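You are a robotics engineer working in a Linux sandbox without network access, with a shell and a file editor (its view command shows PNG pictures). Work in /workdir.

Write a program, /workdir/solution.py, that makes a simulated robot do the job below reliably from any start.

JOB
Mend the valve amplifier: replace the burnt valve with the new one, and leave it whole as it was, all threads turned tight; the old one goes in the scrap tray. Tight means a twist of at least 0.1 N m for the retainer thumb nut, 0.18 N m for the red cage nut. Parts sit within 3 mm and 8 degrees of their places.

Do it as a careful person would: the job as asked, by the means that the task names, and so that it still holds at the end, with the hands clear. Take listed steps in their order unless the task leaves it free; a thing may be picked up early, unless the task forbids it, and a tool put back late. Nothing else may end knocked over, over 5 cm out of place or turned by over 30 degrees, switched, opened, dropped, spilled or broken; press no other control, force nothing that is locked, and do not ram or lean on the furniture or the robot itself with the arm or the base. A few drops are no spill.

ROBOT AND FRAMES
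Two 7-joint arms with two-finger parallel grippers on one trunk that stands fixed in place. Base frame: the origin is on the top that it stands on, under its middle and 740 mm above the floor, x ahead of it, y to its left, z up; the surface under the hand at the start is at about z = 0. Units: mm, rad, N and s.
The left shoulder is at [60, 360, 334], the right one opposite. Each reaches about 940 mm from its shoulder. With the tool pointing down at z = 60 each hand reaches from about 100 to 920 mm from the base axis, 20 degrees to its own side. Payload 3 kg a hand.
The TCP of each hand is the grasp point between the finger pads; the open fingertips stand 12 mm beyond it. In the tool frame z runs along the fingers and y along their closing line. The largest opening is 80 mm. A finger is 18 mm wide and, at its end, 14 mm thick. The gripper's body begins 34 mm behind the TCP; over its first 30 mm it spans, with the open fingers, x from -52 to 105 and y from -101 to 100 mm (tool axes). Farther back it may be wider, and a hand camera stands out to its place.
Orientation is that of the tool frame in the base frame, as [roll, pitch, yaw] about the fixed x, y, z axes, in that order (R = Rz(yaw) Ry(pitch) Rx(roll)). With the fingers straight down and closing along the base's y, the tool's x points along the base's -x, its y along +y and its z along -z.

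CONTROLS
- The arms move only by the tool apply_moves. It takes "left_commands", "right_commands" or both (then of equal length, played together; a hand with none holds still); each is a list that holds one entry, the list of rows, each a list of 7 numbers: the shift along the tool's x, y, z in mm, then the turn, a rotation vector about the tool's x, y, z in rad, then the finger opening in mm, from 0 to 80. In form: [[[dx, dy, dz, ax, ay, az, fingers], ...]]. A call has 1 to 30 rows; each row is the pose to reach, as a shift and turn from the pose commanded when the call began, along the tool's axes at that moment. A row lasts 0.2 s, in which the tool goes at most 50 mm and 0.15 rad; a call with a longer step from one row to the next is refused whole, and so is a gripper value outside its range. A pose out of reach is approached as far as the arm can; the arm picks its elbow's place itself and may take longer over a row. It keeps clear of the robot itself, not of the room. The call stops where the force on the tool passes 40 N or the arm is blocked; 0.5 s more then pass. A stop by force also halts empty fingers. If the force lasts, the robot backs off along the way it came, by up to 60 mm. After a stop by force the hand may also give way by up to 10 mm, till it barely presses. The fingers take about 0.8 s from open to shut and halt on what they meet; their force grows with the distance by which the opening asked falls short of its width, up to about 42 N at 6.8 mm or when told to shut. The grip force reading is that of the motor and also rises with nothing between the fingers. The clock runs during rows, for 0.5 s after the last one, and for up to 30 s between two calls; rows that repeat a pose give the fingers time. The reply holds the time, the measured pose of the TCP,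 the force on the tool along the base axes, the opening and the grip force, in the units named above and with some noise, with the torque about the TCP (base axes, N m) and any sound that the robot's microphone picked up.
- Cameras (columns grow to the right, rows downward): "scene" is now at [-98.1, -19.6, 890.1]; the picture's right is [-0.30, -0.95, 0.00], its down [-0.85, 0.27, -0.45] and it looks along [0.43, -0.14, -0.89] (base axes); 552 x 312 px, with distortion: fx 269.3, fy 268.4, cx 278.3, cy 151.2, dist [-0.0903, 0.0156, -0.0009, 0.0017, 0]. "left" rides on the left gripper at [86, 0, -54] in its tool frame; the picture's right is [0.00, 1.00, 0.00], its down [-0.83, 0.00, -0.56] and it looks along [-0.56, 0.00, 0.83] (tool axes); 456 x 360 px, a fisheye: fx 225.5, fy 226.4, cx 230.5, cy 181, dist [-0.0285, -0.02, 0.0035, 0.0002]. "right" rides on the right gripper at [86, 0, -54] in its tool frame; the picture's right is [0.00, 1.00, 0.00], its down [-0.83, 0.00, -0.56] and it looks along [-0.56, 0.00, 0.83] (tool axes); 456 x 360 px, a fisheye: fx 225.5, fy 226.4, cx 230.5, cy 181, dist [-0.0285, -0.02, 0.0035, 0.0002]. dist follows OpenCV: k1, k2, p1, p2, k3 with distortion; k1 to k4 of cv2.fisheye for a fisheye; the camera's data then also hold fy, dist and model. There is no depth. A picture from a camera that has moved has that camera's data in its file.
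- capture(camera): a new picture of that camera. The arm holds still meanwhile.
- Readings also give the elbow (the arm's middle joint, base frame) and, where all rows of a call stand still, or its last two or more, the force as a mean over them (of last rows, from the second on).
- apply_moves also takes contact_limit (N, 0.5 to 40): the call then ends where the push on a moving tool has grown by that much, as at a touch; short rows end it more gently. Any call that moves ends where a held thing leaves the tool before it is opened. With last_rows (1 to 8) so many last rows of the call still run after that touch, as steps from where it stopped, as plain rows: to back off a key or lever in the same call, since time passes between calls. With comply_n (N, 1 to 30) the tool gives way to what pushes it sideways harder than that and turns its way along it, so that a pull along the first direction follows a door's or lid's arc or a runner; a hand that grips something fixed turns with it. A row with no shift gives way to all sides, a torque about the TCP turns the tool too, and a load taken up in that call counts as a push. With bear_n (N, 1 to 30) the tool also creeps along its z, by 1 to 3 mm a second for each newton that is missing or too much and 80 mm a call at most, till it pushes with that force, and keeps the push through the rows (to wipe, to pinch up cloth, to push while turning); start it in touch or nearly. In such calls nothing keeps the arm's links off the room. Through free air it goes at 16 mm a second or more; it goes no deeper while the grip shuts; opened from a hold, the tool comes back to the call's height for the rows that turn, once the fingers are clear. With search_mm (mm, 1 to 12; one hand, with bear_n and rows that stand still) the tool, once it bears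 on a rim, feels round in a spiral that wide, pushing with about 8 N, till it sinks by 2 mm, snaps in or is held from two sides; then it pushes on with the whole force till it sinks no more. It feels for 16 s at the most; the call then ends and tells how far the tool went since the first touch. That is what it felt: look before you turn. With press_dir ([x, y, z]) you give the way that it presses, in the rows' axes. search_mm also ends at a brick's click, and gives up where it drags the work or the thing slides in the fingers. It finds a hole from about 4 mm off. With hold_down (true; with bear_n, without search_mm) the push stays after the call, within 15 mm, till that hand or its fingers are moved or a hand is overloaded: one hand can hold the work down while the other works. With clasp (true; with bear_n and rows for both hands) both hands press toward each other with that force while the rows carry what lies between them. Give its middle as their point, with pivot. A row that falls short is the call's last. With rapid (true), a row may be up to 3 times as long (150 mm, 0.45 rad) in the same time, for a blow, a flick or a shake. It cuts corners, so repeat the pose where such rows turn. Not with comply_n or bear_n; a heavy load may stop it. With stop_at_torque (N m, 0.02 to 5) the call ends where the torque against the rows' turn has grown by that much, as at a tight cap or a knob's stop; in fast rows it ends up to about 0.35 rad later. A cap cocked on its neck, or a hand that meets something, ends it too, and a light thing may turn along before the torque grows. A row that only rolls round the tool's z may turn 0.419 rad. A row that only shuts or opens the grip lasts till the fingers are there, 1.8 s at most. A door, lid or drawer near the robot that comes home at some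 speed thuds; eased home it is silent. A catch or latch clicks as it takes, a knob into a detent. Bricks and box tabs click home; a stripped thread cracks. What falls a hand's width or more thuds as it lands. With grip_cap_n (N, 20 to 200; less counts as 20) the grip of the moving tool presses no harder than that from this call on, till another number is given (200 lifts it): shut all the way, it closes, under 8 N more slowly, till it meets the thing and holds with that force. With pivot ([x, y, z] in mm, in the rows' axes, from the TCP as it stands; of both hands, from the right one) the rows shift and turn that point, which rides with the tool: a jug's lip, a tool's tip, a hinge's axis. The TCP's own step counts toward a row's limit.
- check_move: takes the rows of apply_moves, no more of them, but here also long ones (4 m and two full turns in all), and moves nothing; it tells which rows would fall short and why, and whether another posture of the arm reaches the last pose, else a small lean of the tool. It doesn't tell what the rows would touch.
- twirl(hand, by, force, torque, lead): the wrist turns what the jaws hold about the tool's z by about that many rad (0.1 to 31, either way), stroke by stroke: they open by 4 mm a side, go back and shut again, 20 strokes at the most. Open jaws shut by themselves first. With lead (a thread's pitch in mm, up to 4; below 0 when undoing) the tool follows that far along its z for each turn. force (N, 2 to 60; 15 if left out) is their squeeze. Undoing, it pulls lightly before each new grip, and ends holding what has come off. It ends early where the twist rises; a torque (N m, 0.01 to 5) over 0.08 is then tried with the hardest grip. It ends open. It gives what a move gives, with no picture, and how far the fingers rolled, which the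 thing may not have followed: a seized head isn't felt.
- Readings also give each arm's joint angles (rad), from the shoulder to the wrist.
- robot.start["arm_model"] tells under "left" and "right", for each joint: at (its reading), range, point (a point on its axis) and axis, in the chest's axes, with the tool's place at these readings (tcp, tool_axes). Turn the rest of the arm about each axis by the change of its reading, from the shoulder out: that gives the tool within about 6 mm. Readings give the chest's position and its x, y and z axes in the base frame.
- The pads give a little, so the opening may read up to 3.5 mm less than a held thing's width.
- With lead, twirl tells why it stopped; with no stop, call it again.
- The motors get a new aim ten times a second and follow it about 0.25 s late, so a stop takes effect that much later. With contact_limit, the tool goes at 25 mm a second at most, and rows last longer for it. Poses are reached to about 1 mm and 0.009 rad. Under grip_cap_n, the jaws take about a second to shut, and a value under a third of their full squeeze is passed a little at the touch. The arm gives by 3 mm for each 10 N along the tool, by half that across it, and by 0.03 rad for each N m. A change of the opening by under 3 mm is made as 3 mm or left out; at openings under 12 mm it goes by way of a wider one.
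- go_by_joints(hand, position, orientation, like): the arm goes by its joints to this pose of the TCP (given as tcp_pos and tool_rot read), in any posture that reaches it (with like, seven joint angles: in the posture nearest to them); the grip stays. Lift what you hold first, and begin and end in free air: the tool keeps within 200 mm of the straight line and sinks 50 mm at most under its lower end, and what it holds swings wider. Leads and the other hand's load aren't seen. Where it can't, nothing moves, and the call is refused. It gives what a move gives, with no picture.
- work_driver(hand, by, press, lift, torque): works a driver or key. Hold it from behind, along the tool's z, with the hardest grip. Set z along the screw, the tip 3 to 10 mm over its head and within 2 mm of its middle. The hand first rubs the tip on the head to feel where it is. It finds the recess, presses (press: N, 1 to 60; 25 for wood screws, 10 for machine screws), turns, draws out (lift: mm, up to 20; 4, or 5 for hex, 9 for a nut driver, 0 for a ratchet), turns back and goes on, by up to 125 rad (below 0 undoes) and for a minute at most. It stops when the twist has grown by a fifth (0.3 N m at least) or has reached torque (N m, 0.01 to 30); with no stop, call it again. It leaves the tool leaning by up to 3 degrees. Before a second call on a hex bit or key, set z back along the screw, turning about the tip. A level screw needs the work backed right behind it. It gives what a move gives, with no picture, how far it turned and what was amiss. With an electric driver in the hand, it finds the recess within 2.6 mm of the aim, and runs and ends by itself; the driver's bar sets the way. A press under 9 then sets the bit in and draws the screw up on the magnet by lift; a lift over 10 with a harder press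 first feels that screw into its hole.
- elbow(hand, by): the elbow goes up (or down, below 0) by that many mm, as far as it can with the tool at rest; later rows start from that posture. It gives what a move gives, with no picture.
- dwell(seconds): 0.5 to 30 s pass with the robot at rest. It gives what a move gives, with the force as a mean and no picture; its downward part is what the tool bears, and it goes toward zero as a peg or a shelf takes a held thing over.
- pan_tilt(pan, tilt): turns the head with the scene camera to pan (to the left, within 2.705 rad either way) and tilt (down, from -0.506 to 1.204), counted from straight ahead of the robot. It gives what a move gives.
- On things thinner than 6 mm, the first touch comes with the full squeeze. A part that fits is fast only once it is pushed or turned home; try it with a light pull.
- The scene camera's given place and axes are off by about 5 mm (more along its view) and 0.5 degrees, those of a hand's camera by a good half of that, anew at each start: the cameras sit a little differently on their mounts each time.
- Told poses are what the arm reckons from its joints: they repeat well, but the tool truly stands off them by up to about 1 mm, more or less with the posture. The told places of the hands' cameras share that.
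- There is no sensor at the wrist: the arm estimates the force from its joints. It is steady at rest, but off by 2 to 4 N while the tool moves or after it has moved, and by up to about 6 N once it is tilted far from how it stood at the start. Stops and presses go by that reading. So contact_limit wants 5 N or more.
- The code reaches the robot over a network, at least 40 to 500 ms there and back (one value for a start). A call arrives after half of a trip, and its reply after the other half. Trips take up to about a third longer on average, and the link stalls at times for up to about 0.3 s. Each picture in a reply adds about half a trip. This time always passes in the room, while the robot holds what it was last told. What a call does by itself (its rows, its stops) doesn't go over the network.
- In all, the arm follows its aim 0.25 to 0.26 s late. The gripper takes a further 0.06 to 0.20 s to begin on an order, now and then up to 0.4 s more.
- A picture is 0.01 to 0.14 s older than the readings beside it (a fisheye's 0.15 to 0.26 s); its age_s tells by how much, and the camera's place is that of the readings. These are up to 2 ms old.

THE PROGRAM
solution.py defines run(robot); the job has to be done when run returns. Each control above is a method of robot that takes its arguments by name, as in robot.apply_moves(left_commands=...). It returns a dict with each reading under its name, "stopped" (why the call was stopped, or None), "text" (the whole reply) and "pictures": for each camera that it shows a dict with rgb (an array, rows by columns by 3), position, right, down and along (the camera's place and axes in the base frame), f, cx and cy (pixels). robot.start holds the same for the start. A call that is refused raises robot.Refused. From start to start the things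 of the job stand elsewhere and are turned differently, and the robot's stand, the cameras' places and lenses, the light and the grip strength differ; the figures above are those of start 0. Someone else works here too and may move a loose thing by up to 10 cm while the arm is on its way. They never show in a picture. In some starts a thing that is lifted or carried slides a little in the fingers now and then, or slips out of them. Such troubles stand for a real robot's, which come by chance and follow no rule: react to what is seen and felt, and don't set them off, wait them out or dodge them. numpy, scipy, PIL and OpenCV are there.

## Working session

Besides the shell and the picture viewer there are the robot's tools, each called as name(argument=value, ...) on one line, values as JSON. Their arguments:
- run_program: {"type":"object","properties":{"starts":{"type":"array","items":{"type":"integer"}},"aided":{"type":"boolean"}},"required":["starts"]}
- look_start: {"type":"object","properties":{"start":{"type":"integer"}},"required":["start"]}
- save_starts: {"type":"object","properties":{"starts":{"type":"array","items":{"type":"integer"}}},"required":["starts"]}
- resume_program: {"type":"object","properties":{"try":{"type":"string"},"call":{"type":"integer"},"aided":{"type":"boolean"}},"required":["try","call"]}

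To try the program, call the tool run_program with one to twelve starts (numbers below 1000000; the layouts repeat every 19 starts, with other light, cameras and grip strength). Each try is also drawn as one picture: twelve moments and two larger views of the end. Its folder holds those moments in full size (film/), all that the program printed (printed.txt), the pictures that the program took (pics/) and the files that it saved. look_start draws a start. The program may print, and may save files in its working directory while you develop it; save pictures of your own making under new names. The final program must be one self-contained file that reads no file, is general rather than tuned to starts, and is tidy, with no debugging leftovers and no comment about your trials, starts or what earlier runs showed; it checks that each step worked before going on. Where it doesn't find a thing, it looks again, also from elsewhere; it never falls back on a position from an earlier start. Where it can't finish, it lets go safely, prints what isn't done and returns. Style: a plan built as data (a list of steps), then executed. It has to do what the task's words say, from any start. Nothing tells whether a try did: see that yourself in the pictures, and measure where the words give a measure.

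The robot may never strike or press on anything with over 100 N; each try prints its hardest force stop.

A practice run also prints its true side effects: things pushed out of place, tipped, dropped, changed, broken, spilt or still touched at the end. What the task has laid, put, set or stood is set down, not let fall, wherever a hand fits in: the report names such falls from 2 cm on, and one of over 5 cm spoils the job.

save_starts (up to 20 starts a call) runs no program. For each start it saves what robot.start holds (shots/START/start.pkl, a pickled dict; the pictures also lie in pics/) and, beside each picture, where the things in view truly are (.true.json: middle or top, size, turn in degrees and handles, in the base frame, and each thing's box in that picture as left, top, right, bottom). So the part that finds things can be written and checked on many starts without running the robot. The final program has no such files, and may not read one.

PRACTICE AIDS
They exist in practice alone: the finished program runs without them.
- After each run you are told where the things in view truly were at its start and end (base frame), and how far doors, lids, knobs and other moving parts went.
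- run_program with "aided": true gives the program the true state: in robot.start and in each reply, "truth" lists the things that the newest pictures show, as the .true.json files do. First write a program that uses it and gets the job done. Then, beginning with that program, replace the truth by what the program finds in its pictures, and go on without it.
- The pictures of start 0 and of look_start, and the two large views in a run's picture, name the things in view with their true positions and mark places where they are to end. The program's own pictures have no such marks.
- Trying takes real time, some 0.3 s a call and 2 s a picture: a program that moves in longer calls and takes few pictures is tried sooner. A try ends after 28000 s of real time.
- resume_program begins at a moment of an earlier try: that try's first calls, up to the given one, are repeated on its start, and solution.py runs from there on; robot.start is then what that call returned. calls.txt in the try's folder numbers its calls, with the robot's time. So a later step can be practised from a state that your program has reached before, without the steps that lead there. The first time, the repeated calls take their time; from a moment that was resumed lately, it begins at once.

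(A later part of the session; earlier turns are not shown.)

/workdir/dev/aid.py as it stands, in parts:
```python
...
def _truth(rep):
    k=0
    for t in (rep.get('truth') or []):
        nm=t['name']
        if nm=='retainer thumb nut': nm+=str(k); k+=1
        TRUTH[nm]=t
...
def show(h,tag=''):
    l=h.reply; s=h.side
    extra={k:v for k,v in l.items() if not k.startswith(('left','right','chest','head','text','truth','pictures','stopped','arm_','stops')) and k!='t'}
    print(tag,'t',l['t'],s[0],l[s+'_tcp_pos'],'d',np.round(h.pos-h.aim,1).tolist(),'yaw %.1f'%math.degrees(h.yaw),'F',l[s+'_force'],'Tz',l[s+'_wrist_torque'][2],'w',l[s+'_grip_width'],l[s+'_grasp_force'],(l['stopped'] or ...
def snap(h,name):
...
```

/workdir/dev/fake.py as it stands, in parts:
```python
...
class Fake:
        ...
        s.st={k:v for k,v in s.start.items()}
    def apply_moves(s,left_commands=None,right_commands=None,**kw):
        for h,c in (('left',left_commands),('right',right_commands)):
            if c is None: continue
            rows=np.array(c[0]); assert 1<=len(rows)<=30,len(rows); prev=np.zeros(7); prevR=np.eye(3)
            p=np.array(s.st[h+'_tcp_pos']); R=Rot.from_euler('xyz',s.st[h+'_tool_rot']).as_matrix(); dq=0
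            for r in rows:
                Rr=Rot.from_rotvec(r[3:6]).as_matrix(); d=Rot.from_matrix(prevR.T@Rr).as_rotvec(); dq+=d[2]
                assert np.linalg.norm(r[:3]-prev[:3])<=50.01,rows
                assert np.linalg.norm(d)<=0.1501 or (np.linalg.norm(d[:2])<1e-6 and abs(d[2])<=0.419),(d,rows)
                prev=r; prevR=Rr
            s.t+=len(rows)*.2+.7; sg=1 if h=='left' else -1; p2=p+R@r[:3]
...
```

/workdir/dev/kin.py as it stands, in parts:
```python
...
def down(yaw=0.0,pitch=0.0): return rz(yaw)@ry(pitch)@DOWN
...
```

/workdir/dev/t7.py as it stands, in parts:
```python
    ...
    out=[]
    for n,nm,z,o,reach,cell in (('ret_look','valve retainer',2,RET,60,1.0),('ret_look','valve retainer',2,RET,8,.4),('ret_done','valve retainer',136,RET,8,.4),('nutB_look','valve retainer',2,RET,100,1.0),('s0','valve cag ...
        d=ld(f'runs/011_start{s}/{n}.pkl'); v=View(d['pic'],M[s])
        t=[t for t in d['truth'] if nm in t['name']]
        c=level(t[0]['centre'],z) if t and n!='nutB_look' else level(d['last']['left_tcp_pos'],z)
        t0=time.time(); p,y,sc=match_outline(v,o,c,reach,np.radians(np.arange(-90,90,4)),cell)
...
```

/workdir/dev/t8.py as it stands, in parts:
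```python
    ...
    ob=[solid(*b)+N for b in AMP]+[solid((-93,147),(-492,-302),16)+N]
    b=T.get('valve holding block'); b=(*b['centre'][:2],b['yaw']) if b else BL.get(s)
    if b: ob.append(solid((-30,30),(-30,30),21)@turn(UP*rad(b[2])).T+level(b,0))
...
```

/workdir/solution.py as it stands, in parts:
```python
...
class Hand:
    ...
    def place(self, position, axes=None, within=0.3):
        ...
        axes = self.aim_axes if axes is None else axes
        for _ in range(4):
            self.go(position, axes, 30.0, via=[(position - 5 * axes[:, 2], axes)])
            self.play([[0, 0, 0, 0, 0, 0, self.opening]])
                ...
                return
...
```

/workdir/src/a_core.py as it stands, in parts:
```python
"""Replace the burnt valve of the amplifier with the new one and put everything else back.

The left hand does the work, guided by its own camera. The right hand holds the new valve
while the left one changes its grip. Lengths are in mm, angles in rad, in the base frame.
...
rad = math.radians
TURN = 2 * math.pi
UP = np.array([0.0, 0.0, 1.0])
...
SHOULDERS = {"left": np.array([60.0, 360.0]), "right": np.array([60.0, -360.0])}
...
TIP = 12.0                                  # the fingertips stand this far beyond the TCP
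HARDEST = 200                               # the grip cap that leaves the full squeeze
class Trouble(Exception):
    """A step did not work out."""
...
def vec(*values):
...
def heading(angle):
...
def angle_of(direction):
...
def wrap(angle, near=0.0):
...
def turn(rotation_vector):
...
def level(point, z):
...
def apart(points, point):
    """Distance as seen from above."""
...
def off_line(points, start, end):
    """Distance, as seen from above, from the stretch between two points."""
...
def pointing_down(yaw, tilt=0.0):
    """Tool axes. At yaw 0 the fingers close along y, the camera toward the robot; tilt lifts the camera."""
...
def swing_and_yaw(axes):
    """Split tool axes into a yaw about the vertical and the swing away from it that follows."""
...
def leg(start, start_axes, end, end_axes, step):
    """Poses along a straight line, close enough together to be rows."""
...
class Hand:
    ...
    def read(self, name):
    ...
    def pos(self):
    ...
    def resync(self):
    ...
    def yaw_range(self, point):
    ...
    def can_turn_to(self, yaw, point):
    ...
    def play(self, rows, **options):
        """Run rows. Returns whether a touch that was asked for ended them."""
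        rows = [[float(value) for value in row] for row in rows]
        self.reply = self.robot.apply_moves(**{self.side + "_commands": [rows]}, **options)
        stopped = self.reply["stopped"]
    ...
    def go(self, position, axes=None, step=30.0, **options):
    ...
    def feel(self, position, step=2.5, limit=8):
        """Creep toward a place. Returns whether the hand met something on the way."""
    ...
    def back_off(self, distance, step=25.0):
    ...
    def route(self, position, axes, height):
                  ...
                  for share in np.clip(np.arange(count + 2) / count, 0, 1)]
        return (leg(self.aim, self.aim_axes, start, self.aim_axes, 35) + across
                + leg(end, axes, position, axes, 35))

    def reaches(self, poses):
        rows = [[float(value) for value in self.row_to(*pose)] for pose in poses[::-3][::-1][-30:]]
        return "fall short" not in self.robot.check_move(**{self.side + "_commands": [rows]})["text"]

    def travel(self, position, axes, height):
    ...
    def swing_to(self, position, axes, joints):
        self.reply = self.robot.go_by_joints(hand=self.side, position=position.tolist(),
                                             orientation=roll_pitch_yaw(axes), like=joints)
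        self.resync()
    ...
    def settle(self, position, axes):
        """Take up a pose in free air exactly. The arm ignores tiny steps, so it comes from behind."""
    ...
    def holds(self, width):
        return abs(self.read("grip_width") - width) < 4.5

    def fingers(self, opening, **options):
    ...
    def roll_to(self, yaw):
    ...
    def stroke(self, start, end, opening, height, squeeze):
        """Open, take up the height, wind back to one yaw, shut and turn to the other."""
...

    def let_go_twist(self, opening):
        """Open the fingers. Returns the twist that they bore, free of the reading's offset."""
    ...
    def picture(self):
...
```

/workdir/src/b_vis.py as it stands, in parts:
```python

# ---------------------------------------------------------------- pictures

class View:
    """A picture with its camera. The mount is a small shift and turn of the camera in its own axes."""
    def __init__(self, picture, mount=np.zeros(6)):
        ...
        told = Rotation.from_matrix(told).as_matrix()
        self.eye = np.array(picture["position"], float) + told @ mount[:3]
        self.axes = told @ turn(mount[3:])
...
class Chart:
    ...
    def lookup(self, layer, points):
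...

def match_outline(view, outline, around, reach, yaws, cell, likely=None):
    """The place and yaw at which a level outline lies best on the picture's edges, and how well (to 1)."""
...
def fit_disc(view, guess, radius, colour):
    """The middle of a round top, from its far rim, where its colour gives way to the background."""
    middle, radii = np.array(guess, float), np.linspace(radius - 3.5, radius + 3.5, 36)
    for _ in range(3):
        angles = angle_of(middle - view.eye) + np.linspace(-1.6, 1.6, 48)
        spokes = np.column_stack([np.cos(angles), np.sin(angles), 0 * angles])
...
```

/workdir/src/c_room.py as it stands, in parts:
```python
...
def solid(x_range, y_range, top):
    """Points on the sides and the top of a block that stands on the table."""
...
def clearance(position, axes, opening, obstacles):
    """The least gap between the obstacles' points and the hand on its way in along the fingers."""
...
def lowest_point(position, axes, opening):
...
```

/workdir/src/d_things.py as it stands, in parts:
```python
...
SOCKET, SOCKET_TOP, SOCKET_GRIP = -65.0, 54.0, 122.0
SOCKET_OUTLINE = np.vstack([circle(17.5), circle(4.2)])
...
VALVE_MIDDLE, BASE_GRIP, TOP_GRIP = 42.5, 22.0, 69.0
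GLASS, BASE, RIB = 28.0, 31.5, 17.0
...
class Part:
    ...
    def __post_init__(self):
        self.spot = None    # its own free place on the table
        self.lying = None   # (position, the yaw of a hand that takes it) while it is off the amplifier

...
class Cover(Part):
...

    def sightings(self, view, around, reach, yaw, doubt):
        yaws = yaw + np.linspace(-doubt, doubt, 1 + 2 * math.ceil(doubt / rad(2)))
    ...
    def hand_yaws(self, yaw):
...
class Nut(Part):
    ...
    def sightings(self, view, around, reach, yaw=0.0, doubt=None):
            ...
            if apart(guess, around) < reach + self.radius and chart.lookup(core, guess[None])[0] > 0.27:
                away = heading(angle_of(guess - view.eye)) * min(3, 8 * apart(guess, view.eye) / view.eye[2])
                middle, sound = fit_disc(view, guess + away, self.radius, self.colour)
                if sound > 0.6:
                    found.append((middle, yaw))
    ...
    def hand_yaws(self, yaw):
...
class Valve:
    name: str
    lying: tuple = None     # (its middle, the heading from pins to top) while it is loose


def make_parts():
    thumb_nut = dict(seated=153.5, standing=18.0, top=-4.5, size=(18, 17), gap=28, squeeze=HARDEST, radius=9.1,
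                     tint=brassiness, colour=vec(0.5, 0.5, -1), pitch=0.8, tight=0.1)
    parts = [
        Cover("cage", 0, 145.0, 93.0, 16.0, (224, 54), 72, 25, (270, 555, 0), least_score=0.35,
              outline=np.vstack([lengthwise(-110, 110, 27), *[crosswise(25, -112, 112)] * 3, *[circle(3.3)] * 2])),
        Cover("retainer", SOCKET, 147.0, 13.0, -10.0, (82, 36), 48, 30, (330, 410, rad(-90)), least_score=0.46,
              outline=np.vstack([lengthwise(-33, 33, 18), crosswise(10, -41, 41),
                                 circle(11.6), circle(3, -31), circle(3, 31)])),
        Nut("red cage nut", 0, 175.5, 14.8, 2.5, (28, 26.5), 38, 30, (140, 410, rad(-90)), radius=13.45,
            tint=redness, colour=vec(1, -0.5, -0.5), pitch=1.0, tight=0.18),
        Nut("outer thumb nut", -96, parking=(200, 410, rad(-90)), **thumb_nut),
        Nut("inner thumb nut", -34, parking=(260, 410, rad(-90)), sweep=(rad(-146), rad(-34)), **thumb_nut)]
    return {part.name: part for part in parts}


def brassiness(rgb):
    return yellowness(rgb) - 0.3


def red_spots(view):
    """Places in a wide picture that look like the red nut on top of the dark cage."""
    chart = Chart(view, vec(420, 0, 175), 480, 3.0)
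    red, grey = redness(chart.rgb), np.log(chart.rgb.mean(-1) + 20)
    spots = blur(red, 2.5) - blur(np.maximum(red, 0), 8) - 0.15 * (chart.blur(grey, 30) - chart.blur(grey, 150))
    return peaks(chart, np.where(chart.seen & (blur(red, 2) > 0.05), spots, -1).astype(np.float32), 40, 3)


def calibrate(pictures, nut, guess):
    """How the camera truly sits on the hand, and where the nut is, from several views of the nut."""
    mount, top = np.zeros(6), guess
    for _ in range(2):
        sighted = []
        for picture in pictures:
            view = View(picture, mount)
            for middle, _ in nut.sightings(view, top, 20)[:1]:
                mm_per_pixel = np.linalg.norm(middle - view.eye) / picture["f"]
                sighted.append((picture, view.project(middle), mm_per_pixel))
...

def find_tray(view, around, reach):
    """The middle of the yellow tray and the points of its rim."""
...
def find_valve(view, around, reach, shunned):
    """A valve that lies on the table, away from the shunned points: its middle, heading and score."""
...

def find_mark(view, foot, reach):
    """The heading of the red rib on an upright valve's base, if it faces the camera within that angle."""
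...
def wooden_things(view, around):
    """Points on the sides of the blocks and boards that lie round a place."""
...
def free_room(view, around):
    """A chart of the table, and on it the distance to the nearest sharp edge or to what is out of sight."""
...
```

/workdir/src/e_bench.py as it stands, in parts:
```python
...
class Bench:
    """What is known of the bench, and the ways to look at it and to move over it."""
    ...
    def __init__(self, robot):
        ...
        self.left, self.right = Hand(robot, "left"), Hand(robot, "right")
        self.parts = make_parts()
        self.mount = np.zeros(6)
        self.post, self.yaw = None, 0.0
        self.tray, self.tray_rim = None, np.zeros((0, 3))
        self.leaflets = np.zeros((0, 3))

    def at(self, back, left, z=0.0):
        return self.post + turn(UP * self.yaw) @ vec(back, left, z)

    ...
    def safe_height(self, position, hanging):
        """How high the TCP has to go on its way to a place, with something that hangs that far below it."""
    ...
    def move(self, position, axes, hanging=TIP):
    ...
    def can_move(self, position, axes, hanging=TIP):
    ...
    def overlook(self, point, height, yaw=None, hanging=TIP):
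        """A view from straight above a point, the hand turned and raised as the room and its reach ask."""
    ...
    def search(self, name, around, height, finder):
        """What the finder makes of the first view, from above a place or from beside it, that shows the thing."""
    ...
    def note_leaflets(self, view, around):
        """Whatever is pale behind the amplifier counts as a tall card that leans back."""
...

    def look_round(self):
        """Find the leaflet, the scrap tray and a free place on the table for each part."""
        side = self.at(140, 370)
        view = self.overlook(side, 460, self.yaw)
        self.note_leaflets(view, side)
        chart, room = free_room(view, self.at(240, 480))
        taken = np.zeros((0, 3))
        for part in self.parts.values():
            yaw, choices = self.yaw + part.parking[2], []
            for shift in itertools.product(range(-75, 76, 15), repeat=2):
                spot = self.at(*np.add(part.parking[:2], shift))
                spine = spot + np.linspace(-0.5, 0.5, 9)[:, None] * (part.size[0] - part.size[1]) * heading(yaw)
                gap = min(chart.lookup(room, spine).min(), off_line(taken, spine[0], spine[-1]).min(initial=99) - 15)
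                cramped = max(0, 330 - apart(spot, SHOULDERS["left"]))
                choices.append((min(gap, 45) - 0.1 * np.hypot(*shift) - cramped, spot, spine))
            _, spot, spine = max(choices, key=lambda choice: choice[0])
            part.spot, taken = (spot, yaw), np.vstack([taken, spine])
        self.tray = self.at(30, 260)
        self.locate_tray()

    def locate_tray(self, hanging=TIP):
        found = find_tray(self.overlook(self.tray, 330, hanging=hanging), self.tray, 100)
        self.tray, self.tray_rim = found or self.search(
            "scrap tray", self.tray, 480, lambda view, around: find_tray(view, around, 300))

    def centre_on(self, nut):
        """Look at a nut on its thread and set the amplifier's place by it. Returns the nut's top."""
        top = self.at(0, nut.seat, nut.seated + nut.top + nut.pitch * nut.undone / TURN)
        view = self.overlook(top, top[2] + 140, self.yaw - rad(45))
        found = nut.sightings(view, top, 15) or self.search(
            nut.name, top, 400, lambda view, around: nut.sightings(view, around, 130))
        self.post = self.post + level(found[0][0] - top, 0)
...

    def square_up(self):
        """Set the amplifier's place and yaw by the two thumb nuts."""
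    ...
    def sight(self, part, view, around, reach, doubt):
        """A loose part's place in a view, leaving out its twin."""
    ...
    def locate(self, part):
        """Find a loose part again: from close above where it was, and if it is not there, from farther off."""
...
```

```bash
cd /workdir; python3 - <<'E'
s=open('src/e_bench.py').read()
old=s[s.index("    def look_round(self):"):s.index("    def centre_on(self, nut):")]
new='''    def look_round(self):
        """Find the leaflet, the free room on the table and the scrap tray."""
        for side in (self.at(110, -250), self.at(140, 370)):
            view = self.overlook(side, 460)
            self.note_leaflets(view, side)
        self.table, self.room = free_room(view, self.at(240, 480))
        self.tray = self.at(30, 260)
        self.locate_tray()

    def free_spot(self, handy, size):
        """A free place on the table near a handy one, for a thing of that length and width, and its yaw."""
        yaw, others, choices = self.yaw + handy[2], self.obstacles(), []
        spine = np.linspace(-0.5, 0.5, 9)[:, None] * (size[0] - size[1]) * heading(yaw)
        for shift in itertools.product(range(-90, 91, 15), repeat=2):
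            spot = self.at(*np.add(handy[:2], shift))
            gap = min(self.table.lookup(self.room, spot + spine).min(),
                      off_line(others, spot + spine[0], spot + spine[-1]).min())
            cramped = max(0, 330 - apart(spot, SHOULDERS["left"]))
            choices.append((min(gap, 45) - 0.1 * np.hypot(*shift) - cramped, spot))
        return max(choices, key=lambda choice: choice[0])[1], yaw

    def locate_tray(self, hanging=TIP):
        found = find_tray(self.overlook(self.tray, 380, hanging=hanging), self.tray, 100)
        self.tray, self.tray_rim = found or self.search(
            "scrap tray", self.tray, 500, lambda view, around: find_tray(view, around, 300))

'''
s=s.replace(old,new)
s=s.replace('''        self.leaflets = np.zeros((0, 3))

''','''        self.leaflets = np.zeros((0, 3))
        self.table, self.room = None, None

''',1)
s=s.replace('''        found = nut.sightings(view, top, 15) or self.search(
            nut.name, top, 400, lambda view, around: nut.sightings(view, around, 130))''','''        found = nut.sightings(view, top, 15) or self.search(
            nut.name, top, 360, lambda view, _: nut.sightings(view, top, 25))''')
s+='''
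    def sight_valve(self, valve, view, around, reach):
        """A valve that lies in the view; the new one is not looked for in the scrap tray."""
        shunned = self.obstacles()
        shunned = shunned[shunned[:, 2] < 60]
        if valve is self.new:
            shunned = np.vstack([shunned, self.tray + solid((-50, 50), (-50, 50), 4)])
        middle, angle, score = find_valve(view, around, reach, shunned)
        return (middle, angle, score)

    def locate_valve(self, valve):
        """Find a loose valve. Returns the points of all that stands near it."""
        usual = [self.at(20, -230), self.at(-100, -60), self.at(0, 230), self.at(-60, -400), self.at(200, 420)]
        for around in [valve.lying[0]] * 2 * bool(valve.lying) + usual:
            close = bool(valve.lying) and around is valve.lying[0] and not valve.doubted
        return None
'''
s=s[:s.index("\n    def sight_valve(self")]
s+='''
    def sight_valve(self, valve, view, around, reach):
        """The likeliest place of a lying valve in a view; the new one is not looked for in the scrap tray."""
        shunned = self.obstacles()
        shunned = shunned[shunned[:, 2] < 60]
        if valve is self.new:
            shunned = np.vstack([shunned, self.tray + solid((-50, 50), (-50, 50), 4)])
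        return find_valve(view, around, reach, shunned)

    def valve_guesses(self, valve):
        """Where a loose valve was last, then what wide views from there and from round the amplifier show."""
        places = [self.at(20, -230), self.at(-100, -60), self.at(0, 230), self.at(-60, -400), self.at(200, 420)]
        if valve.lying:
            yield valve.lying[0]
            places.insert(0, valve.lying[0])
        for place in places:
            middle, _, score = self.sight_valve(valve, self.overlook(place, 400), place, 190)
            if score > 0.3:
                yield middle

    def locate_valve(self, valve):
        """Find a loose valve from close above. Returns the points of all that stands near it."""
        for guess in self.valve_guesses(valve):
            view = self.overlook(guess, 230)
            middle, angle, score = self.sight_valve(valve, view, guess, 25)
            if score > 0.38:
                valve.lying = middle, angle
                near = np.vstack([self.obstacles(), wooden_things(view, middle)])
                return near[apart(near, middle) < 260]
        raise Trouble(f"the {valve.name} is not found")
'''
s=s.replace('''        self.parts = make_parts()
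''','''        self.parts = make_parts()
        self.burnt, self.new = Valve("burnt valve"), Valve("new valve")
''')
open('src/e_bench.py','w').write(s)
s=open('src/d_things.py').read()
s=s.replace('''        self.spot = None    # its own free place on the table
''','')
s=s.replace('''                away = heading(angle_of(guess - view.eye)) * min(3, 8 * apart(guess, view.eye) / view.eye[2])
                middle, sound = fit_disc(view, guess + away, self.radius, self.colour)
''','''                side_in_view = self.height * level(guess - view.eye, 0) / (view.eye - guess)[2]
                middle, sound = fit_disc(view, guess + 0.4 * side_in_view, self.radius, self.colour)
''')
s=s.replace('''    lying: tuple = None     # (its middle, the heading from pins to top) while it is loose
''','''    lying: tuple = None     # (its middle, the heading from pins to top) while it is loose

    def frame(self):
        """The tips of its pins as it lies, and its axes: along it, across it and down."""
        middle, angle = self.lying
        axes = turn(UP * angle) @ np.diag([1.0, -1.0, -1.0]) @ turn(vec(0, -0.04, 0))
        return middle - VALVE_MIDDLE * axes[:, 0], axes


@dataclass
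class SideGrip:
    """A way to take a lying valve: that far along it, the TCP that far short of its axis."""

    along: float
    side: int               # 1: the camera toward the valve's top
    pitch: float            # the fingers slant toward the pins
    lean: float             # the hand leans round the valve's axis
    short: float = 0.0

    @property
    def gap(self):
        return 36 if self.along > VALVE_MIDDLE else 40

    def pose(self, pins, axes):
        axes = axes @ turn(vec(self.lean, 0, 0))
        return (pins + axes @ vec(self.along, 0, -self.short),
                axes @ turn(vec(0, -self.pitch, 0)) @ np.diag([self.side, self.side, 1]))


def side_grips(valve, obstacles, places, shorts, least_gap):
    """The grips on a lying valve that leave the hand room, the handiest first."""
    frame, rated = valve.frame(), []
    for along, side, pitch, lean, short in itertools.product(
            places, (1, -1), (0, 15, -15, 30), (0, 8, -8, 15, -15, 22, -22), shorts):
        grip = SideGrip(along, side, rad(pitch), rad(lean), short)
        grip.short += max(0, 1.5 - lowest_point(*grip.pose(*frame), grip.gap)) / math.cos(grip.lean)
        if grip.short <= max(8, short):
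            gap = clearance(*grip.pose(*frame), grip.gap, obstacles)
            awkward = 0.1 * abs(lean) + 0.05 * abs(pitch) + 0.02 * abs(along - places[0]) + 0.3 * grip.short
            if gap >= least_gap:
                rated.append((min(gap, 8) - awkward, grip))
    return [grip for _, grip in sorted(rated, key=lambda pair: -pair[0])]


def ways_out(valve, pinch, obstacles):
    """Shifts along the table that bring a hemmed-in valve into the open, the best first."""
    pins, axes = valve.frame()
    low, rated = obstacles[obstacles[:, 2] < 30], []

    def valve_gap(shift):
        return off_line(low, pins + shift + 14 * axes[:, 0], pins + shift + 71 * axes[:, 0]).min(initial=50)

    for angle, distance in itertools.product(np.arange(0, TURN, rad(22.5)), (25, 45, 70)):
        shift = distance * heading(valve.lying[1] + angle)
        stages = np.linspace(0, shift, 6)
        gaps = [valve_gap(stage) for stage in stages]
        if min(gaps) > min(gaps[0], 20) - 1 and all(
                clearance(*pinch.pose(pins + stage, axes), pinch.gap, obstacles) > 1 for stage in stages):
            room = max(clearance(*SideGrip(55, side, 0, 0).pose(pins + shift, axes), 36, obstacles)
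                       for side in (1, -1))
            rated.append((min(room, 12) + 0.5 * min(gaps[1], 22) - 0.05 * distance, shift))
    return [shift for _, shift in sorted(rated, key=lambda pair: -pair[0])]
''')
open('src/d_things.py','w').write(s)
s=open('src/b_vis.py').read()
s=s.replace("    for _ in range(3):\n        angles","    for _ in range(4):\n        angles")
open('src/b_vis.py','w').write(s)
s=open('src/a_core.py').read()
s=s.replace('''        return (leg(self.aim, self.aim_axes, start, self.aim_axes, 35) + across
                + leg(end, axes, position, axes, 35))''','''        near = level(position, min(height, position[2] + 36))
        return (leg(self.aim, self.aim_axes, start, self.aim_axes, 30) + across
                + leg(end, axes, near, axes, 30) + leg(near, axes, position, axes, 12))''')
open('src/a_core.py','w').write(s)
E
cat > src/f_job.py <<'E'


# ---------------------------------------------------------------- the work

class Job(Bench):
    """The steps. Each one can be begun again after a mishap, from the state that things are then in."""

    SOCKET_YAW = rad(-52)           # the hand's yaw at the socket, between the studs and clear of the post
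    MEETING = vec(450, 0, 400)      # the tips of a valve's pins while it changes hands
    UPRIGHT = np.array([UP, (-1, 0, 0), (0, -1, 0)]).T
    HOLDER_AXES = np.array([-UP, (-1, 0, 0), (0, 1, 0)]).T
    HOLDER_JOINTS = [0.63, -0.26, -0.14, 2.61, 1.92, 1.2, -2.43]
    GIVER_JOINTS = {1: [0.24, -0.44, -0.05, 2.7, 1.68, 1.4, 0.86], -1: [0.31, -0.44, -0.12, 2.7, 1.67, 1.38, -2.28]}
    ABOVE_MEETING = (MEETING + vec(0, 150, 130), pointing_down(math.pi), [0.5, -0.3, 0, 2.0, 0, 1.45, -2.6])

    def __init__(self, robot):
        super().__init__(robot)
        self.load = None            # the part or valve that is being carried
        self.side_grip = None       # how the left hand holds a valve, unless from the top

    # ---- taking and setting down

    def close_on(self, thing, position, width, squeeze):
        """From a pose just short of a thing, go in carefully and grip it."""
        hand = self.left
        hand.settle(hand.aim, hand.aim_axes)
        if hand.feel(position, step=3.5) and np.linalg.norm(hand.pos - position) > 2.5:
            hand.go(position, step=2.5, contact_limit=6)
            if np.linalg.norm(hand.pos - position) > 2.5:
                raise Trouble(f"the fingers meet something on their way to the {thing.name}")
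        if not hand.grip(width, squeeze):
            raise Trouble(f"the {thing.name} is not between the fingers")

    def lift(self, thing, height):
        self.load = thing
        self.left.go(self.left.aim + UP * height, step=5)

    def release(self, gap, retreat):
        self.left.resync()
        self.left.fingers(gap)
        self.load = None
        self.left.back_off(retreat, step=12)

    def park(self, part):
        """Stand the part in the hand on a free place of the table."""
        hand = self.left
        part.lying = None if part is not self.parts["cage"] else part.lying
        for _ in range(3):
            spot, yaw = self.free_spot(part.parking, part.size, part)
            self.move(level(spot, part.standing + 25), pointing_down(yaw), part.standing)
            hand.feel(level(spot, part.standing - 1.5))
            if hand.pos[2] < part.standing + 12:
                part.lying = level(spot, part.height), yaw
                self.release(part.gap, part.top + 25)
                return
            self.room[apart(self.table.points, spot) < 40] = 0
        raise Trouble(f"there is no free place for the {part.name}")

    def take(self, part):
        """Pick a part up from the table, after a last look that it is still there."""
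        hand = self.left
        for _ in range(3):
            self.locate(part)
            place, yaw = part.lying
            position, obstacles = level(place, part.standing), self.obstacles(but=part)
            ways = [pointing_down(way) for way in part.hand_yaws(yaw) if hand.can_turn_to(way, place)]
            axes = max(ways, key=lambda way: min(12, clearance(position, way, part.gap, obstacles)))
            hand.opening = part.gap
            self.move(level(place, part.height + 20), axes)
            if any(apart(seen, place) < 5 for seen, _ in self.sight(part, self.view(), place, 12, rad(4))):
                break
        self.close_on(part, position, part.size[1], part.squeeze)
        self.lift(part, 25)

    def lower_onto(self, goal, axes, hanging, press):
        """Lower the load onto a post or into a socket. Returns whether it had to feel for the way."""
        hand = self.left
        self.move(level(goal, max(goal[2] + 22, 160 + hanging)), axes, hanging)
        hand.settle(level(goal, hand.aim[2]), axes)
        if not hand.feel(goal + UP * 20, step=5):
            hand.settle(goal + UP * 20, axes)
        hand.feel(goal - UP * 1.5)
        if hand.pos[2] < goal[2] + 2.5:
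            return False
        hand.play([[0] * 7] * 3, bear_n=press, search_mm=4)
        return True

    # ---- cage and retainer

    def lift_off(self, name):
        cover = self.parts[name]
        if not cover.lying:
            self.left.opening = cover.gap
            self.move(self.at(0, cover.seat, 195), pointing_down(self.yaw - rad(90)))
            self.close_on(cover, self.at(0, cover.seat, cover.seated), cover.size[1], cover.squeeze)
            self.lift(cover, 40)
            self.park(cover)
        self.locate(cover)

    def put_back(self, name):
        cover = self.parts[name]
        self.take(cover)
        self.lower_onto(self.at(0, cover.seat, cover.seated), pointing_down(self.yaw - rad(90)), cover.standing + 20, 7)
        if self.left.pos[2] > cover.seated + 4:
            raise Trouble(f"the {name} does not go down into its place")
        cover.lying = None
        self.release(cover.gap, 50)

    # ---- nuts

    def sweep(self, nut):
        low, high = self.left.yaw_range(self.at(0, nut.seat))
        return (max(low, self.yaw + nut.sweep[0]), min(high, self.yaw + nut.sweep[1])) if nut.sweep else (low, high)

    def grip_on_thread(self, nut, yaw, squeeze):
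        top = self.centre_on(nut)
        self.left.opening = nut.gap
        self.move(top + UP * 20, pointing_down(yaw))
        self.close_on(nut, top - UP * nut.top, nut.size[1], squeeze)

    def turn_nut(self, nut, start, end, squeeze):
        self.left.stroke(start, end, nut.gap, nut.seated + nut.pitch * max(0, nut.undone) / TURN, squeeze)
        if not self.left.holds(nut.size[1]):
            raise Trouble(f"the {nut.name} is not between the fingers")
        nut.undone += end - start

    def comes_up(self):
        """Pull lightly on the nut in the fingers. If its thread holds it, ease off again."""
        hand = self.left
        start, goal = hand.aim, hand.pos + UP * 3.5
        hand.go(start + UP * 3.5)
        if hand.pos[2] > goal[2] - 1.3 and not hand.feel(start + UP * 12):
            return True
        hand.go(start)
        return False

    def undo(self, name):
        nut = self.parts[name]
        if not nut.lying:
            low, high = self.sweep(nut)
            self.grip_on_thread(nut, low, nut.squeeze)
            while not (nut.undone > 4.5 * TURN and self.comes_up()):
                if nut.undone > 10 * TURN:
                    nut.undone = 0.0
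                    raise Trouble(f"the {name} does not come off")
                self.turn_nut(nut, low, high, nut.squeeze if nut.undone else HARDEST)
            self.left.carried_width = nut.size[1]
            self.lift(nut, 10)
            self.park(nut)
        self.locate(nut)

    def start_thread(self, nut):
        hand, (_, high) = self.left, self.sweep(nut)
        self.take(nut)
        goal = self.at(0, nut.seat, nut.seated + nut.pitch * nut.undone / TURN)
        felt_about = self.lower_onto(goal, pointing_down(high), nut.standing, 6)
        if not (felt_about and hand.pos[2] < goal[2] + 2):
            hand.go(hand.pos - UP * 1.5)
            hand.roll_to(high - rad(110))
            if self.comes_up():
                raise Trouble(f"the {nut.name} does not take its thread")
            nut.undone -= rad(110)
        nut.lying = None
        self.release(nut.gap, 25)

    def do_up(self, name):
        """Run a nut down with a light grip until it meets its seat, then tighten it by short turns."""
        hand, nut = self.left, self.parts[name]
        if nut.lying:
            self.start_thread(nut)
        low, high = self.sweep(nut)
        self.grip_on_thread(nut, high, 20)
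        while nut.undone > 0.85 * TURN:
            self.turn_nut(nut, high, max(low, high - nut.undone + 0.8 * TURN), 20)
        start = min(high, self.yaw - rad(55))
        while True:
            self.turn_nut(nut, start, start - 1.0, 20)
            if hand.let_go_twist(nut.gap) > 0.05:
                break
            if nut.undone < -2 * TURN:
                nut.undone = 0.0
                raise Trouble(f"the {name} does not meet its seat")
        for count, angle in enumerate(itertools.islice(itertools.cycle((0.2, 0.3, 0.4, 0.5)), 16)):
            self.turn_nut(nut, start, start - angle, HARDEST)
            if hand.let_go_twist(nut.gap) > (1.45 if count < 8 else 1.2) * nut.tight:
                nut.undone = 0.0
                hand.back_off(30)
                return
        raise Trouble(f"the {name} does not come tight")

    # ---- valves

    def first_reached(self, valve, grips):
        """The first of the grips that the wrist and the arm allow, with the pose just short of it."""
        poses = [(grip, *grip.pose(*valve.frame())) for grip in grips]
        poses = [pose for pose in poses if self.left.can_turn_to(swing_and_yaw(pose[2])[1], pose[1])]
        for grip, position, axes in poses[:10]:
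            route = self.left.route(position, axes, self.safe_height(position, TIP))
            if self.left.reaches(route):
                return grip
        return None

    def approach_valve(self, valve, grip):
        position, axes = grip.pose(*valve.frame())
        self.left.opening = grip.gap
        self.move(position - (36 - grip.short) * axes[:, 2], axes)
        return position

    def draw_out(self, valve, obstacles):
        """Pinch a hemmed-in valve high up and draw it along the table into the open."""
        hand = self.left
        pinches = (side_grips(valve, obstacles, (23,), (0, 10, 15, 19.5), 1.5)
                   + side_grips(valve, obstacles, (50, 64), (10, 14, 17), 1.5))
        pinch = self.first_reached(valve, pinches)
        shifts = ways_out(valve, pinch, obstacles) if pinch else []
        if not shifts:
            raise Trouble(f"there is no room for the fingers at the {valve.name}")
        position = self.approach_valve(valve, pinch)
        hand.settle(hand.aim, hand.aim_axes)
        hand.feel(position)
        hand.fingers(0, grip_cap_n=20)
        hand.go(position + UP * 1.5)
        hand.feel(position + shifts[0] + UP * 1.5, step=4, limit=10)
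        hand.go(hand.pos - UP * 1.5)
        valve.lying = valve.lying[0] + level(hand.pos - position, 0), valve.lying[1]
        self.release(pinch.gap, 30)

    def pick_up(self, valve):
        """Take a lying valve by its glass from the side, and change to a grip from its top."""
        for _ in range(4):
            obstacles = self.locate_valve(valve)
            grip = self.first_reached(valve, side_grips(valve, obstacles, (55, 50, 60, 65), (0,), 2.5))
            if grip:
                break
            self.draw_out(valve, obstacles)
        else:
            raise Trouble(f"the {valve.name} does not come into the open")
        self.close_on(valve, self.approach_valve(valve, grip), GLASS, 30)
        self.side_grip = grip
        self.lift(valve, 30)
        self.move(self.MEETING + vec(0, 150, 70), pointing_down(rad(-90)), 45)
        square = SideGrip(grip.along, grip.side, 0, 0, grip.short).pose(self.MEETING + vec(0, 90, 0), self.UPRIGHT)
        self.left.swing_to(*square, self.GIVER_JOINTS[grip.side])
        self.right.fingers(52)
        self.right.swing_to(self.MEETING + vec(0, -60, BASE_GRIP), self.HOLDER_AXES, self.HOLDER_JOINTS)
        self.left.settle(*SideGrip(grip.along, grip.side, grip.pitch, 0, grip.short).pose(self.MEETING, self.UPRIGHT))
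        self.hold_base()
        self.left.fingers(44)
        self.side_grip = None
        self.left.back_off(40, step=15)
        self.left.go(*square)
        self.left.swing_to(*self.ABOVE_MEETING)
        self.take_from_top(rad(-180))

    def hold_base(self):
        self.right.settle(self.MEETING + vec(0, -32, BASE_GRIP), self.HOLDER_AXES)
        self.right.feel(self.MEETING + vec(0, -4, BASE_GRIP), step=4)
        if not self.right.grip(BASE, 30):
            raise Trouble("the right hand misses the valve's base")

    def take_from_top(self, yaw):
        """The left hand takes the upright valve from the right one, which then draws back."""
        position = self.MEETING + UP * TOP_GRIP
        self.left.opening = 42
        self.left.travel(position + UP * 34, pointing_down(yaw), 0)
        self.close_on(self.load, position, GLASS, HARDEST)
        self.right.fingers(52)
        self.right.back_off(45, step=15)

    def mark_seen_by_left(self):
        """The mark's heading, counted from the left hand's yaw, as that hand's camera shows it."""
        mark = find_mark(self.view(), self.left.pos - UP * TOP_GRIP, rad(70))
        return None if mark is None else wrap(mark - self.left.yaw)

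    def mark_seen_by_right(self):
        low, high = self.left.yaw_range(self.MEETING)
        for yaw in np.linspace(low, high, 6):
            self.left.roll_to(yaw)
            mark = find_mark(View(self.right.picture()), self.MEETING, rad(48))
            if mark is not None:
                return wrap(mark - yaw)
        return None

    def turn_mark(self):
        """Change the grip until the mark will face the amplifier's front. Returns the hand's yaw for that."""
        hand, wanted = self.left, math.pi - self.SOCKET_YAW
        low, high = hand.yaw_range(self.MEETING)
        for _ in range(4):
            mark = self.mark_seen_by_left()
            if mark is not None and abs(wrap(mark - wanted)) < rad(13):
                return self.yaw + math.pi - mark
            mark = self.mark_seen_by_right() if mark is None else mark
            if mark is None:
                mark = wanted + rad(100)
            facing = min((rad(90), rad(-90)), key=lambda way: abs(wrap(way - mark - (low + high) / 2)))
            hand.roll_to(wrap(facing - mark, (low + high) / 2))
            self.hold_base()
            hand.fingers(42)
            hand.back_off(34, step=12)
            self.take_from_top(facing - wanted)
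        raise Trouble("the valve's mark is not found")

    def rest_right(self):
        if self.right.pos[1] > -300:
            self.right.go(level(self.MEETING + vec(0, -130, 0), self.right.aim[2]))
            self.right.swing_to(*self.RIGHT_REST)

    def lay_down(self, valve, floor):
        """Lay a valve that is held from its top: slanted far over, pins first."""
        hand, slant, obstacles, poses = self.left, rad(54), self.obstacles(), []
        for yaw in np.radians(np.arange(-30, 121, 10)):
            position = (floor + (TOP_GRIP * math.sin(slant) - 38) * heading(yaw)
                        + (TOP_GRIP * math.cos(slant) + 7) * UP)
            axes = pointing_down(yaw, slant)
            room = (min(30, clearance(position, axes, 44, obstacles[obstacles[:, 2] > 35]))
                    + 3 * min(3, clearance(position, axes, 44, obstacles)))
            poses.append((room - abs(yaw - rad(45)), yaw, position, axes))
        for _, yaw, position, axes in sorted(poses, key=lambda pose: -pose[0]):
            if self.can_move(position, axes, TOP_GRIP + 40):
                break
        else:
            raise Trouble(f"the arm cannot lay the {valve.name} down")
        self.move(position + UP * 45, axes, TOP_GRIP + 40)
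        hand.feel(position - UP * 5, limit=6)
        if hand.pos[2] > position[2] + 14:
            raise Trouble(f"the {valve.name} meets something on its way down")
        valve.lying = level(floor, 15), yaw
        self.release(44, 35)
        hand.go(level(hand.aim, 300))

    def scrap_burnt_valve(self):
        valve = self.burnt
        if not valve.lying:
            self.left.opening = 42
            self.move(self.at(0, SOCKET, 175), pointing_down(self.yaw + self.SOCKET_YAW))
            self.close_on(valve, self.at(0, SOCKET, SOCKET_GRIP), GLASS, HARDEST)
            self.lift(valve, 35)
        elif apart(valve.lying[0], self.tray) > 35:
            self.pick_up(valve)
            self.rest_right()
        if self.load:
            self.locate_tray(TOP_GRIP)
            self.lay_down(valve, self.tray)
        self.locate_valve(valve)
        if apart(valve.lying[0], self.tray) > 35:
            raise Trouble("the burnt valve lies beside the tray")

    def fit_new_valve(self):
        hand, goal = self.left, self.at(0, SOCKET, SOCKET_GRIP)
        self.pick_up(self.new)
        yaw = self.turn_mark()
        self.rest_right()
        for twist in (0, rad(9), rad(-9)):
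            self.lower_onto(goal + UP, pointing_down(yaw + twist), TOP_GRIP, 10)
            if hand.pos[2] < goal[2] + 7:
                hand.play([[0] * 7] * 8, bear_n=30)
                if "snap" in hand.reply["text"] or hand.pos[2] < goal[2] + 0.5:
                    self.new.lying = None
                    self.release(42, 55)
                    return
            hand.go(goal + UP * 40, step=8)
        raise Trouble("the new valve does not go into the socket")

    # ---- mishaps

    def lay_flat(self, hand, valve, grip):
        """Lay a valve that is held from the side back where it lay."""
        position, axes = grip.pose(*valve.frame())
        hand.travel(position + UP * 40, axes, 340)
        hand.feel(position - UP * 2)
        hand.fingers(grip.gap)
        hand.back_off(40)

    def free_hands(self):
        """Set down what is held, or note where it fell, and draw back."""
        left, right, load = self.left, self.right, self.load
        if load and not (left.carried_width or right.carried_width):
            fell = left.pos
            seat = self.at(0, getattr(load, "seat", SOCKET))
            in_place = apart(fell, seat) < 8 and load is not self.new
            load.lying = None if in_place else (fell, load.lying[1] if load.lying else left.yaw)
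        if not left.carried_width:
            left.fingers(min(80, left.read("grip_width") + 12))
            left.back_off(30, step=10)
        if not right.carried_width and right.pos[1] > -300:
            right.fingers(52)
            self.rest_right()
        if left.axes[2, 2] > -0.55 and left.pos[2] > 350:
            left.go(level(self.MEETING + vec(0, 100, 0), left.aim[2]))
            left.swing_to(*self.ABOVE_MEETING)
        if isinstance(load, Part) and left.carried_width:
            self.park(load)
        elif left.carried_width and self.side_grip:
            self.lay_flat(left, load, self.side_grip)
        elif left.carried_width and load:
            self.lay_down(load, self.free_spot((150, 470, 0), (85, 32))[0])
        elif right.carried_width:
            left.travel(*self.ABOVE_MEETING[:2], 0)
            right.swing_to(*self.RIGHT_REST)
            self.lay_flat(right, load, SideGrip(BASE_GRIP, -1, 0, 0, 4))
            right.travel(*self.RIGHT_REST[:2], 400)
        elif left.carried_width:
            self.release(left.read("grip_width") + 12, 30)
        self.load = self.side_grip = None

    def draw_back(self):
        self.left.go(level(self.left.aim, max(self.left.aim[2], 330)))

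    def attempt(self, step, *names):
        """Do a step, and after a mishap do it again. Returns whether it was done."""
        for _ in range(4):
            try:
                step(self, *names)
                return True
            except (Trouble, self.robot.Refused) as mishap:
                print(f"Mishap: {mishap}.")
            for _ in range(2):
                try:
                    self.free_hands()
                    break
                except (Trouble, self.robot.Refused) as mishap:
                    print(f"Mishap while freeing the hands: {mishap}.")
        return False


PLAN = [
    ("find the amplifier", Job.find_amplifier),
    ("find the scrap tray and room for the parts", Job.look_round),
    ("undo the red cage nut", Job.undo, "red cage nut"),
    ("lift off the cage", Job.lift_off, "cage"),
    ("find the thumb nuts", Job.square_up),
    ("undo the outer thumb nut", Job.undo, "outer thumb nut"),
    ("undo the inner thumb nut", Job.undo, "inner thumb nut"),
    ("lift off the retainer", Job.lift_off, "retainer"),
    ("lay the burnt valve in the scrap tray", Job.scrap_burnt_valve),
    ("plug in the new valve", Job.fit_new_valve),
    ("put the retainer back", Job.put_back, "retainer"),
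    ("tighten the outer thumb nut", Job.do_up, "outer thumb nut"),
    ("tighten the inner thumb nut", Job.do_up, "inner thumb nut"),
    ("find the thumb nuts again", Job.square_up),
    ("put the cage back", Job.put_back, "cage"),
    ("tighten the red cage nut", Job.do_up, "red cage nut"),
    ("take the hands clear", Job.draw_back),
]


def run(robot):
    job = Job(robot)
    for number, (_, step, *names) in enumerate(PLAN):
        if not job.attempt(step, *names):
            job.attempt(Job.draw_back)
            print("Not done: " + "; ".join(title for title, *_ in PLAN[number:-1]) + ".")
            return
    print("The amplifier is mended.")
E
python3 - <<'E'
s=open('/workdir/src/f_job.py').read()
s=s.replace('''        part.lying = None if part is not self.parts["cage"] else part.lying
''','')
open('/workdir/src/f_job.py','w').write(s)
s=open('/workdir/src/e_bench.py').read()
s=s.replace("def free_spot(self, handy, size):","def free_spot(self, handy, size, part=None):").replace("self.yaw + handy[2], self.obstacles(), []","self.yaw + handy[2], self.obstacles(but=part), []")
open('/workdir/src/e_bench.py','w').write(s)
E
cat > dev/spy.py <<'E'


# ---- development only
import os as _os, pickle as _pickle, time as _time, sys as _sys, traceback as _tb
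_run, _print, _JOB, _TRUTH = run, print, [None], {}
_LOG = open('log.txt', 'w', buffering=1)
def note(*a): _print(*a, file=_LOG)
def print(*a): note('##', *a); _print(*a)
def _where():
    f, names = _sys._getframe(2), []
    while f:
        n = f.f_code.co_name
        if f.f_code.co_filename == _run.__code__.co_filename and n not in ('play', 'follow', 'run', 'attempt', 'view', 'picture', 'call', '<genexpr>', '<lambda>', 'go'): names.append(n)
        f = f.f_back
    return '.'.join(names[::-1])
def _tell(things):
    return [(t['name'].replace('retainer thumb ', '').replace('valve ', ''), [round(c, 1) for c in t['centre']], round(t['yaw']), t['tilt']) for t in things or [] if 'yaw' in t and 'centre' in t and t['name'] in ('valve cage', 'new valve', 'burnt valve', 'red cage nut', 'retainer thumb nut', 'valve retainer', 'valve holding block', 'valve amplifier', 'leaflet')]
class Spy:
    def __init__(s, robot): s.r, s.start, s.Refused, s.n, s.t = robot, robot.start, robot.Refused, 0, 0
    def __getattr__(s, name):
        def call(**kw):
            w = _where(); s.n += 1
            try: r = getattr(s.r, name)(**kw)
            except s.Refused as e: note(s.n, w, name, 'REFUSED', e); raise
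            if name == 'capture':
                pic = r['pictures'][kw['camera']]; J = _JOB[0]
                for t in r.get('truth') or []: _TRUTH[t['name']] = t
                _pickle.dump({'pic': pic, 'truth': r.get('truth'), 'mount': J.mount, 'where': w, 'post': J.post, 'yaw': J.yaw, 'tcp': J.left.pos, 'axes': J.left.axes}, open('c%04d.pkl' % s.n, 'wb'))
                note(s.n, w, 'PIC', kw['camera'], np.round(pic['position']).tolist()); note('      TRUE', _tell(r.get('truth')))
            elif name == 'check_move':
                if 'short' in r['text']: note(s.n, w, 'CHECK', r['text'][:160])
            else:
                h = 'right' if 'right_commands' in kw or kw.get('hand') == 'right' else 'left'
                ax = Rotation.from_euler('xyz', r[h + '_tool_rot']).as_matrix(); sw, yw = swing_and_yaw(ax)
                opt = {k: v for k, v in kw.items() if 'commands' not in k and k not in ('position', 'orientation', 'like', 'hand')}
                note(s.n, 't%.0f' % r['t'], w, h[0].upper(), r[h + '_tcp_pos'], 'yaw %.0f tilt %.0f' % (math.degrees(yw), math.degrees(np.linalg.norm(sw))), 'F', r[h + '_force'], 'Tz', r[h + '_wrist_torque'][2], 'w', r[h + '_grip_width'], r[h + '_grasp_force'], opt or '', ('STOP ' + r['stopped'][:110]) if r['stopped'] else '', ('HEARD ' + str(r['heard'])) if r.get('heard') else '')
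            return r
        return call
def _watch(owner, name, show):
    inner = getattr(owner, name) if owner else globals()[name]
    def outer(*a, **k):
        out = inner(*a, **k); note('   >', name, show(out, *a)); return out
    setattr(owner, name, outer) if owner else globals().__setitem__(name, outer)
_r = lambda v: None if v is None else np.round(v, 1).tolist()
_watch(None, 'calibrate', lambda o, *a: (_r(o[0][:3]), _r(np.degrees(o[0][3:]) * 10), _r(o[1])))
_watch(None, 'match_outline', lambda o, *a: (_r(o[0]), _r(math.degrees(o[1])), round(o[2], 2)))
_watch(Nut, 'sightings', lambda o, s, *a: (s.name, [_r(p) for p, _ in o]))
_watch(None, 'find_tray', lambda o, *a: o and _r(o[0]))
_watch(None, 'find_mark', lambda o, *a: None if o is None else round(math.degrees(o)))
_watch(Hand, 'let_go_twist', lambda o, *a: round(o, 3))
_watch(Job, 'first_reached', lambda o, s, v, g: (len(g), o and (o.along, o.side, round(math.degrees(o.pitch)), round(math.degrees(o.lean)), round(o.short, 1))))
_watch(None, 'ways_out', lambda o, *a: [_r(s) for s in o[:3]])
_watch(Job, 'square_up', lambda o, s: (_r(s.post), _r(math.degrees(s.yaw))))
def run(robot):
    init = Job.__init__
    def keep(self, r): init(self, r); _JOB[0] = self
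    Job.__init__ = keep
    if 'prepare' in globals(): prepare()
    t0 = _time.time()
    try: _run(Spy(robot))
    except Exception: note(_tb.format_exc()); _print('CRASH', _tb.format_exc()[-300:])
    note('real', round(_time.time() - t0))
E
cat > dev/x1.py <<'E'
def prepare():
    inner = Bench.sight_valve
    def sight_valve(self, valve, view, around, reach):
        m, a, s = inner(self, valve, view, around, reach)
        t = _TRUTH.get(valve.name)
        if t:
            c, az = level(t['centre'], 15), rad(t['yaw'] + 88)
            if apart(c, around) < reach * 1.3:
                if apart(c, m) > 6 or abs(wrap(a - az)) > rad(10) or s < 0.39:
                    note('   > OVERRIDE', _r(m), _r(c), round(s, 2)); return c, az, 0.6
            else: return m, a, 0.0
        return m, a, s
    Bench.sight_valve = sight_valve
E
cat > dev/mk.sh <<'E'
#!/bin/bash
cd /workdir; cat src/[a-f]_*.py "$@" > solution.py; python3 -m py_compile solution.py && wc -l solution.py; python3 -m pyflakes solution.py 2>/dev/null | head
E
dev/mk.sh dev/spy.py dev/x1.py
cat > dev/lib.py <<'E'
import glob,pickle,sys,time,json
for _f in sorted(glob.glob('/workdir/src/[a-f]_*.py')): exec(compile(open(_f).read(),_f,'exec'))
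def ld(f): return pickle.load(open(f,'rb'))
def tr(d,name): return [t for t in d['truth'] or [] if t['name']==name]
E
cat > dev/t14.py <<'E'
exec(open('/workdir/dev/lib.py').read())
for s in range(19):
    d=ld(f'shots/{s}/start.pkl'); T=[t for t in json.load(open(f'shots/{s}/pics/000_scene.true.json'))['things'] if t['name']=='red cage nut']
    g=red_spots(View(d['pictures']['scene']))
    print(s,[int(apart(p,np.array(T[0]['centre']))) for p in g] if T else ('hidden',g[:,:2].tolist()),end=' | ')
M=ld('dev/mounts011.pkl'); P=make_parts()
for s in range(6):
    ds=[ld(f'runs/011_start{s}/{n}.pkl') for n in ('s0','cal0','cal1','cal2','cal3','cal4')]
    N=np.array(tr(ds[1],'red cage nut')[0]['centre'])
    m,c=calibrate([d['pic'] for d in ds],P['red cage nut'],level(N+[3,2,0],178))
    print('\n',s,np.round(m-M[s],2)[:3],np.round(c-N,1)[:2],end=' ')
    v=View(ds[0]['pic'],m); print('cage',[round(math.degrees(y),1) for p,y in P['cage'].sightings(v,level(c,161),6,rad(-90),rad(80))],end=' ')
    d=ld(f'runs/011_start{s}/in0.pkl'); print('nuts',[np.round(p-N,1)[:2].tolist() for p,_ in P['outer thumb nut'].sightings(View(d['pic'],m),level(N+[0,-65,0],149),110)],end=' ')
    print('tray',(find_tray(View(d['pic'],m),N+[30,260,0],100) or [None])[0],end=' ')
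    for n in ('old_up','socket'):
        d=ld(f'runs/011_start{s}/{n}.pkl'); a=find_mark(View(d['pic'],m),np.array(d['last']['left_tcp_pos'])-UP*69,rad(70)); print('mark',a and round(math.degrees(wrap(a,3))),end=' ')
    p,y,sc=match_outline(View(d['pic'],m),SOCKET_OUTLINE,level(N+[0,-65,0],54),20,[0],0.6); print('sock',np.round(p-N,1)[:2],round(sc,2),end='')
E
python3 dev/t14.py
```

```text
1500 solution.py
0 [7, 254, 210] | 1 [11, 281, 185] | 2 [10, 270, 244] | 3 [11, 247, 213] | 4 [5, 272, 217] | 5 [5, 271, 175] | 6 [4, 259, 190] | 7 [13, 266, 189] | 8 [1, 278, 223] | 9 [14, 275, 214] | 10 [10, 289, 206] | 11 [10, 267, 236] | 12 [6, 211, 301] | 13 [9, 300, 244] | 14 [5, 223, 293] | 15 [8, 268, 204] | 16 [4, 289, 209] | 17 [7, 254, 194] | 18 [7, 268, 219] | 
 0 [ 0.09 -0.12 -0.16] [0.5 0.9] cage [-90.4] nuts [[0.4, -94.9], [0.8, -33.4]] tray [284.78536987 150.86827087   4.        ] mark 170 mark 174 sock [  2.2 -65.2] 0.78
 1 [-0.02 -0.43 -0.47] [ 0.2 -0.9] cage [-89.7] nuts [[-0.6, -35.8]] tray [261.49804688 373.03112793   4.        ] mark 176 mark 176 sock [  1.3 -67.1] 0.76
 2 [-0.01 -0.03 -0.08] [1.  0.7] cage [-89.7] nuts [[0.9, -95.4], [0.6, -33.5]] tray [315. 238.   4.] mark 172 mark 173 sock [  0.6 -65.1] 0.8
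 3 [-0.26  0.03  0.27] [ 0.2 -0.8] cage [-89.7] nuts [[-0.1, -35.5]] tray [352. 164.   4.] mark 176 mark 181 sock [  0.7 -67.3] 0.81
 4 [ 0.02 -0.06  0.02] [ 0.6 -0.3] cage [-90.2] nuts [[-0.1, -95.6], [0.3, -34.3]] tray [357.3039856  195.67201233   4.        ] mark 175 mark 176 sock [  2.3 -66.6] 0.81
 5 [ 0.21 -0.1  -0.25] [ 0.5 -1.6] cage [-89.9] nuts [[0.1, -35.8]] tray [302.97314453 255.18119812   4.        ] mark 179 mark 179 sock [  0.6 -66.6] 0.78
```

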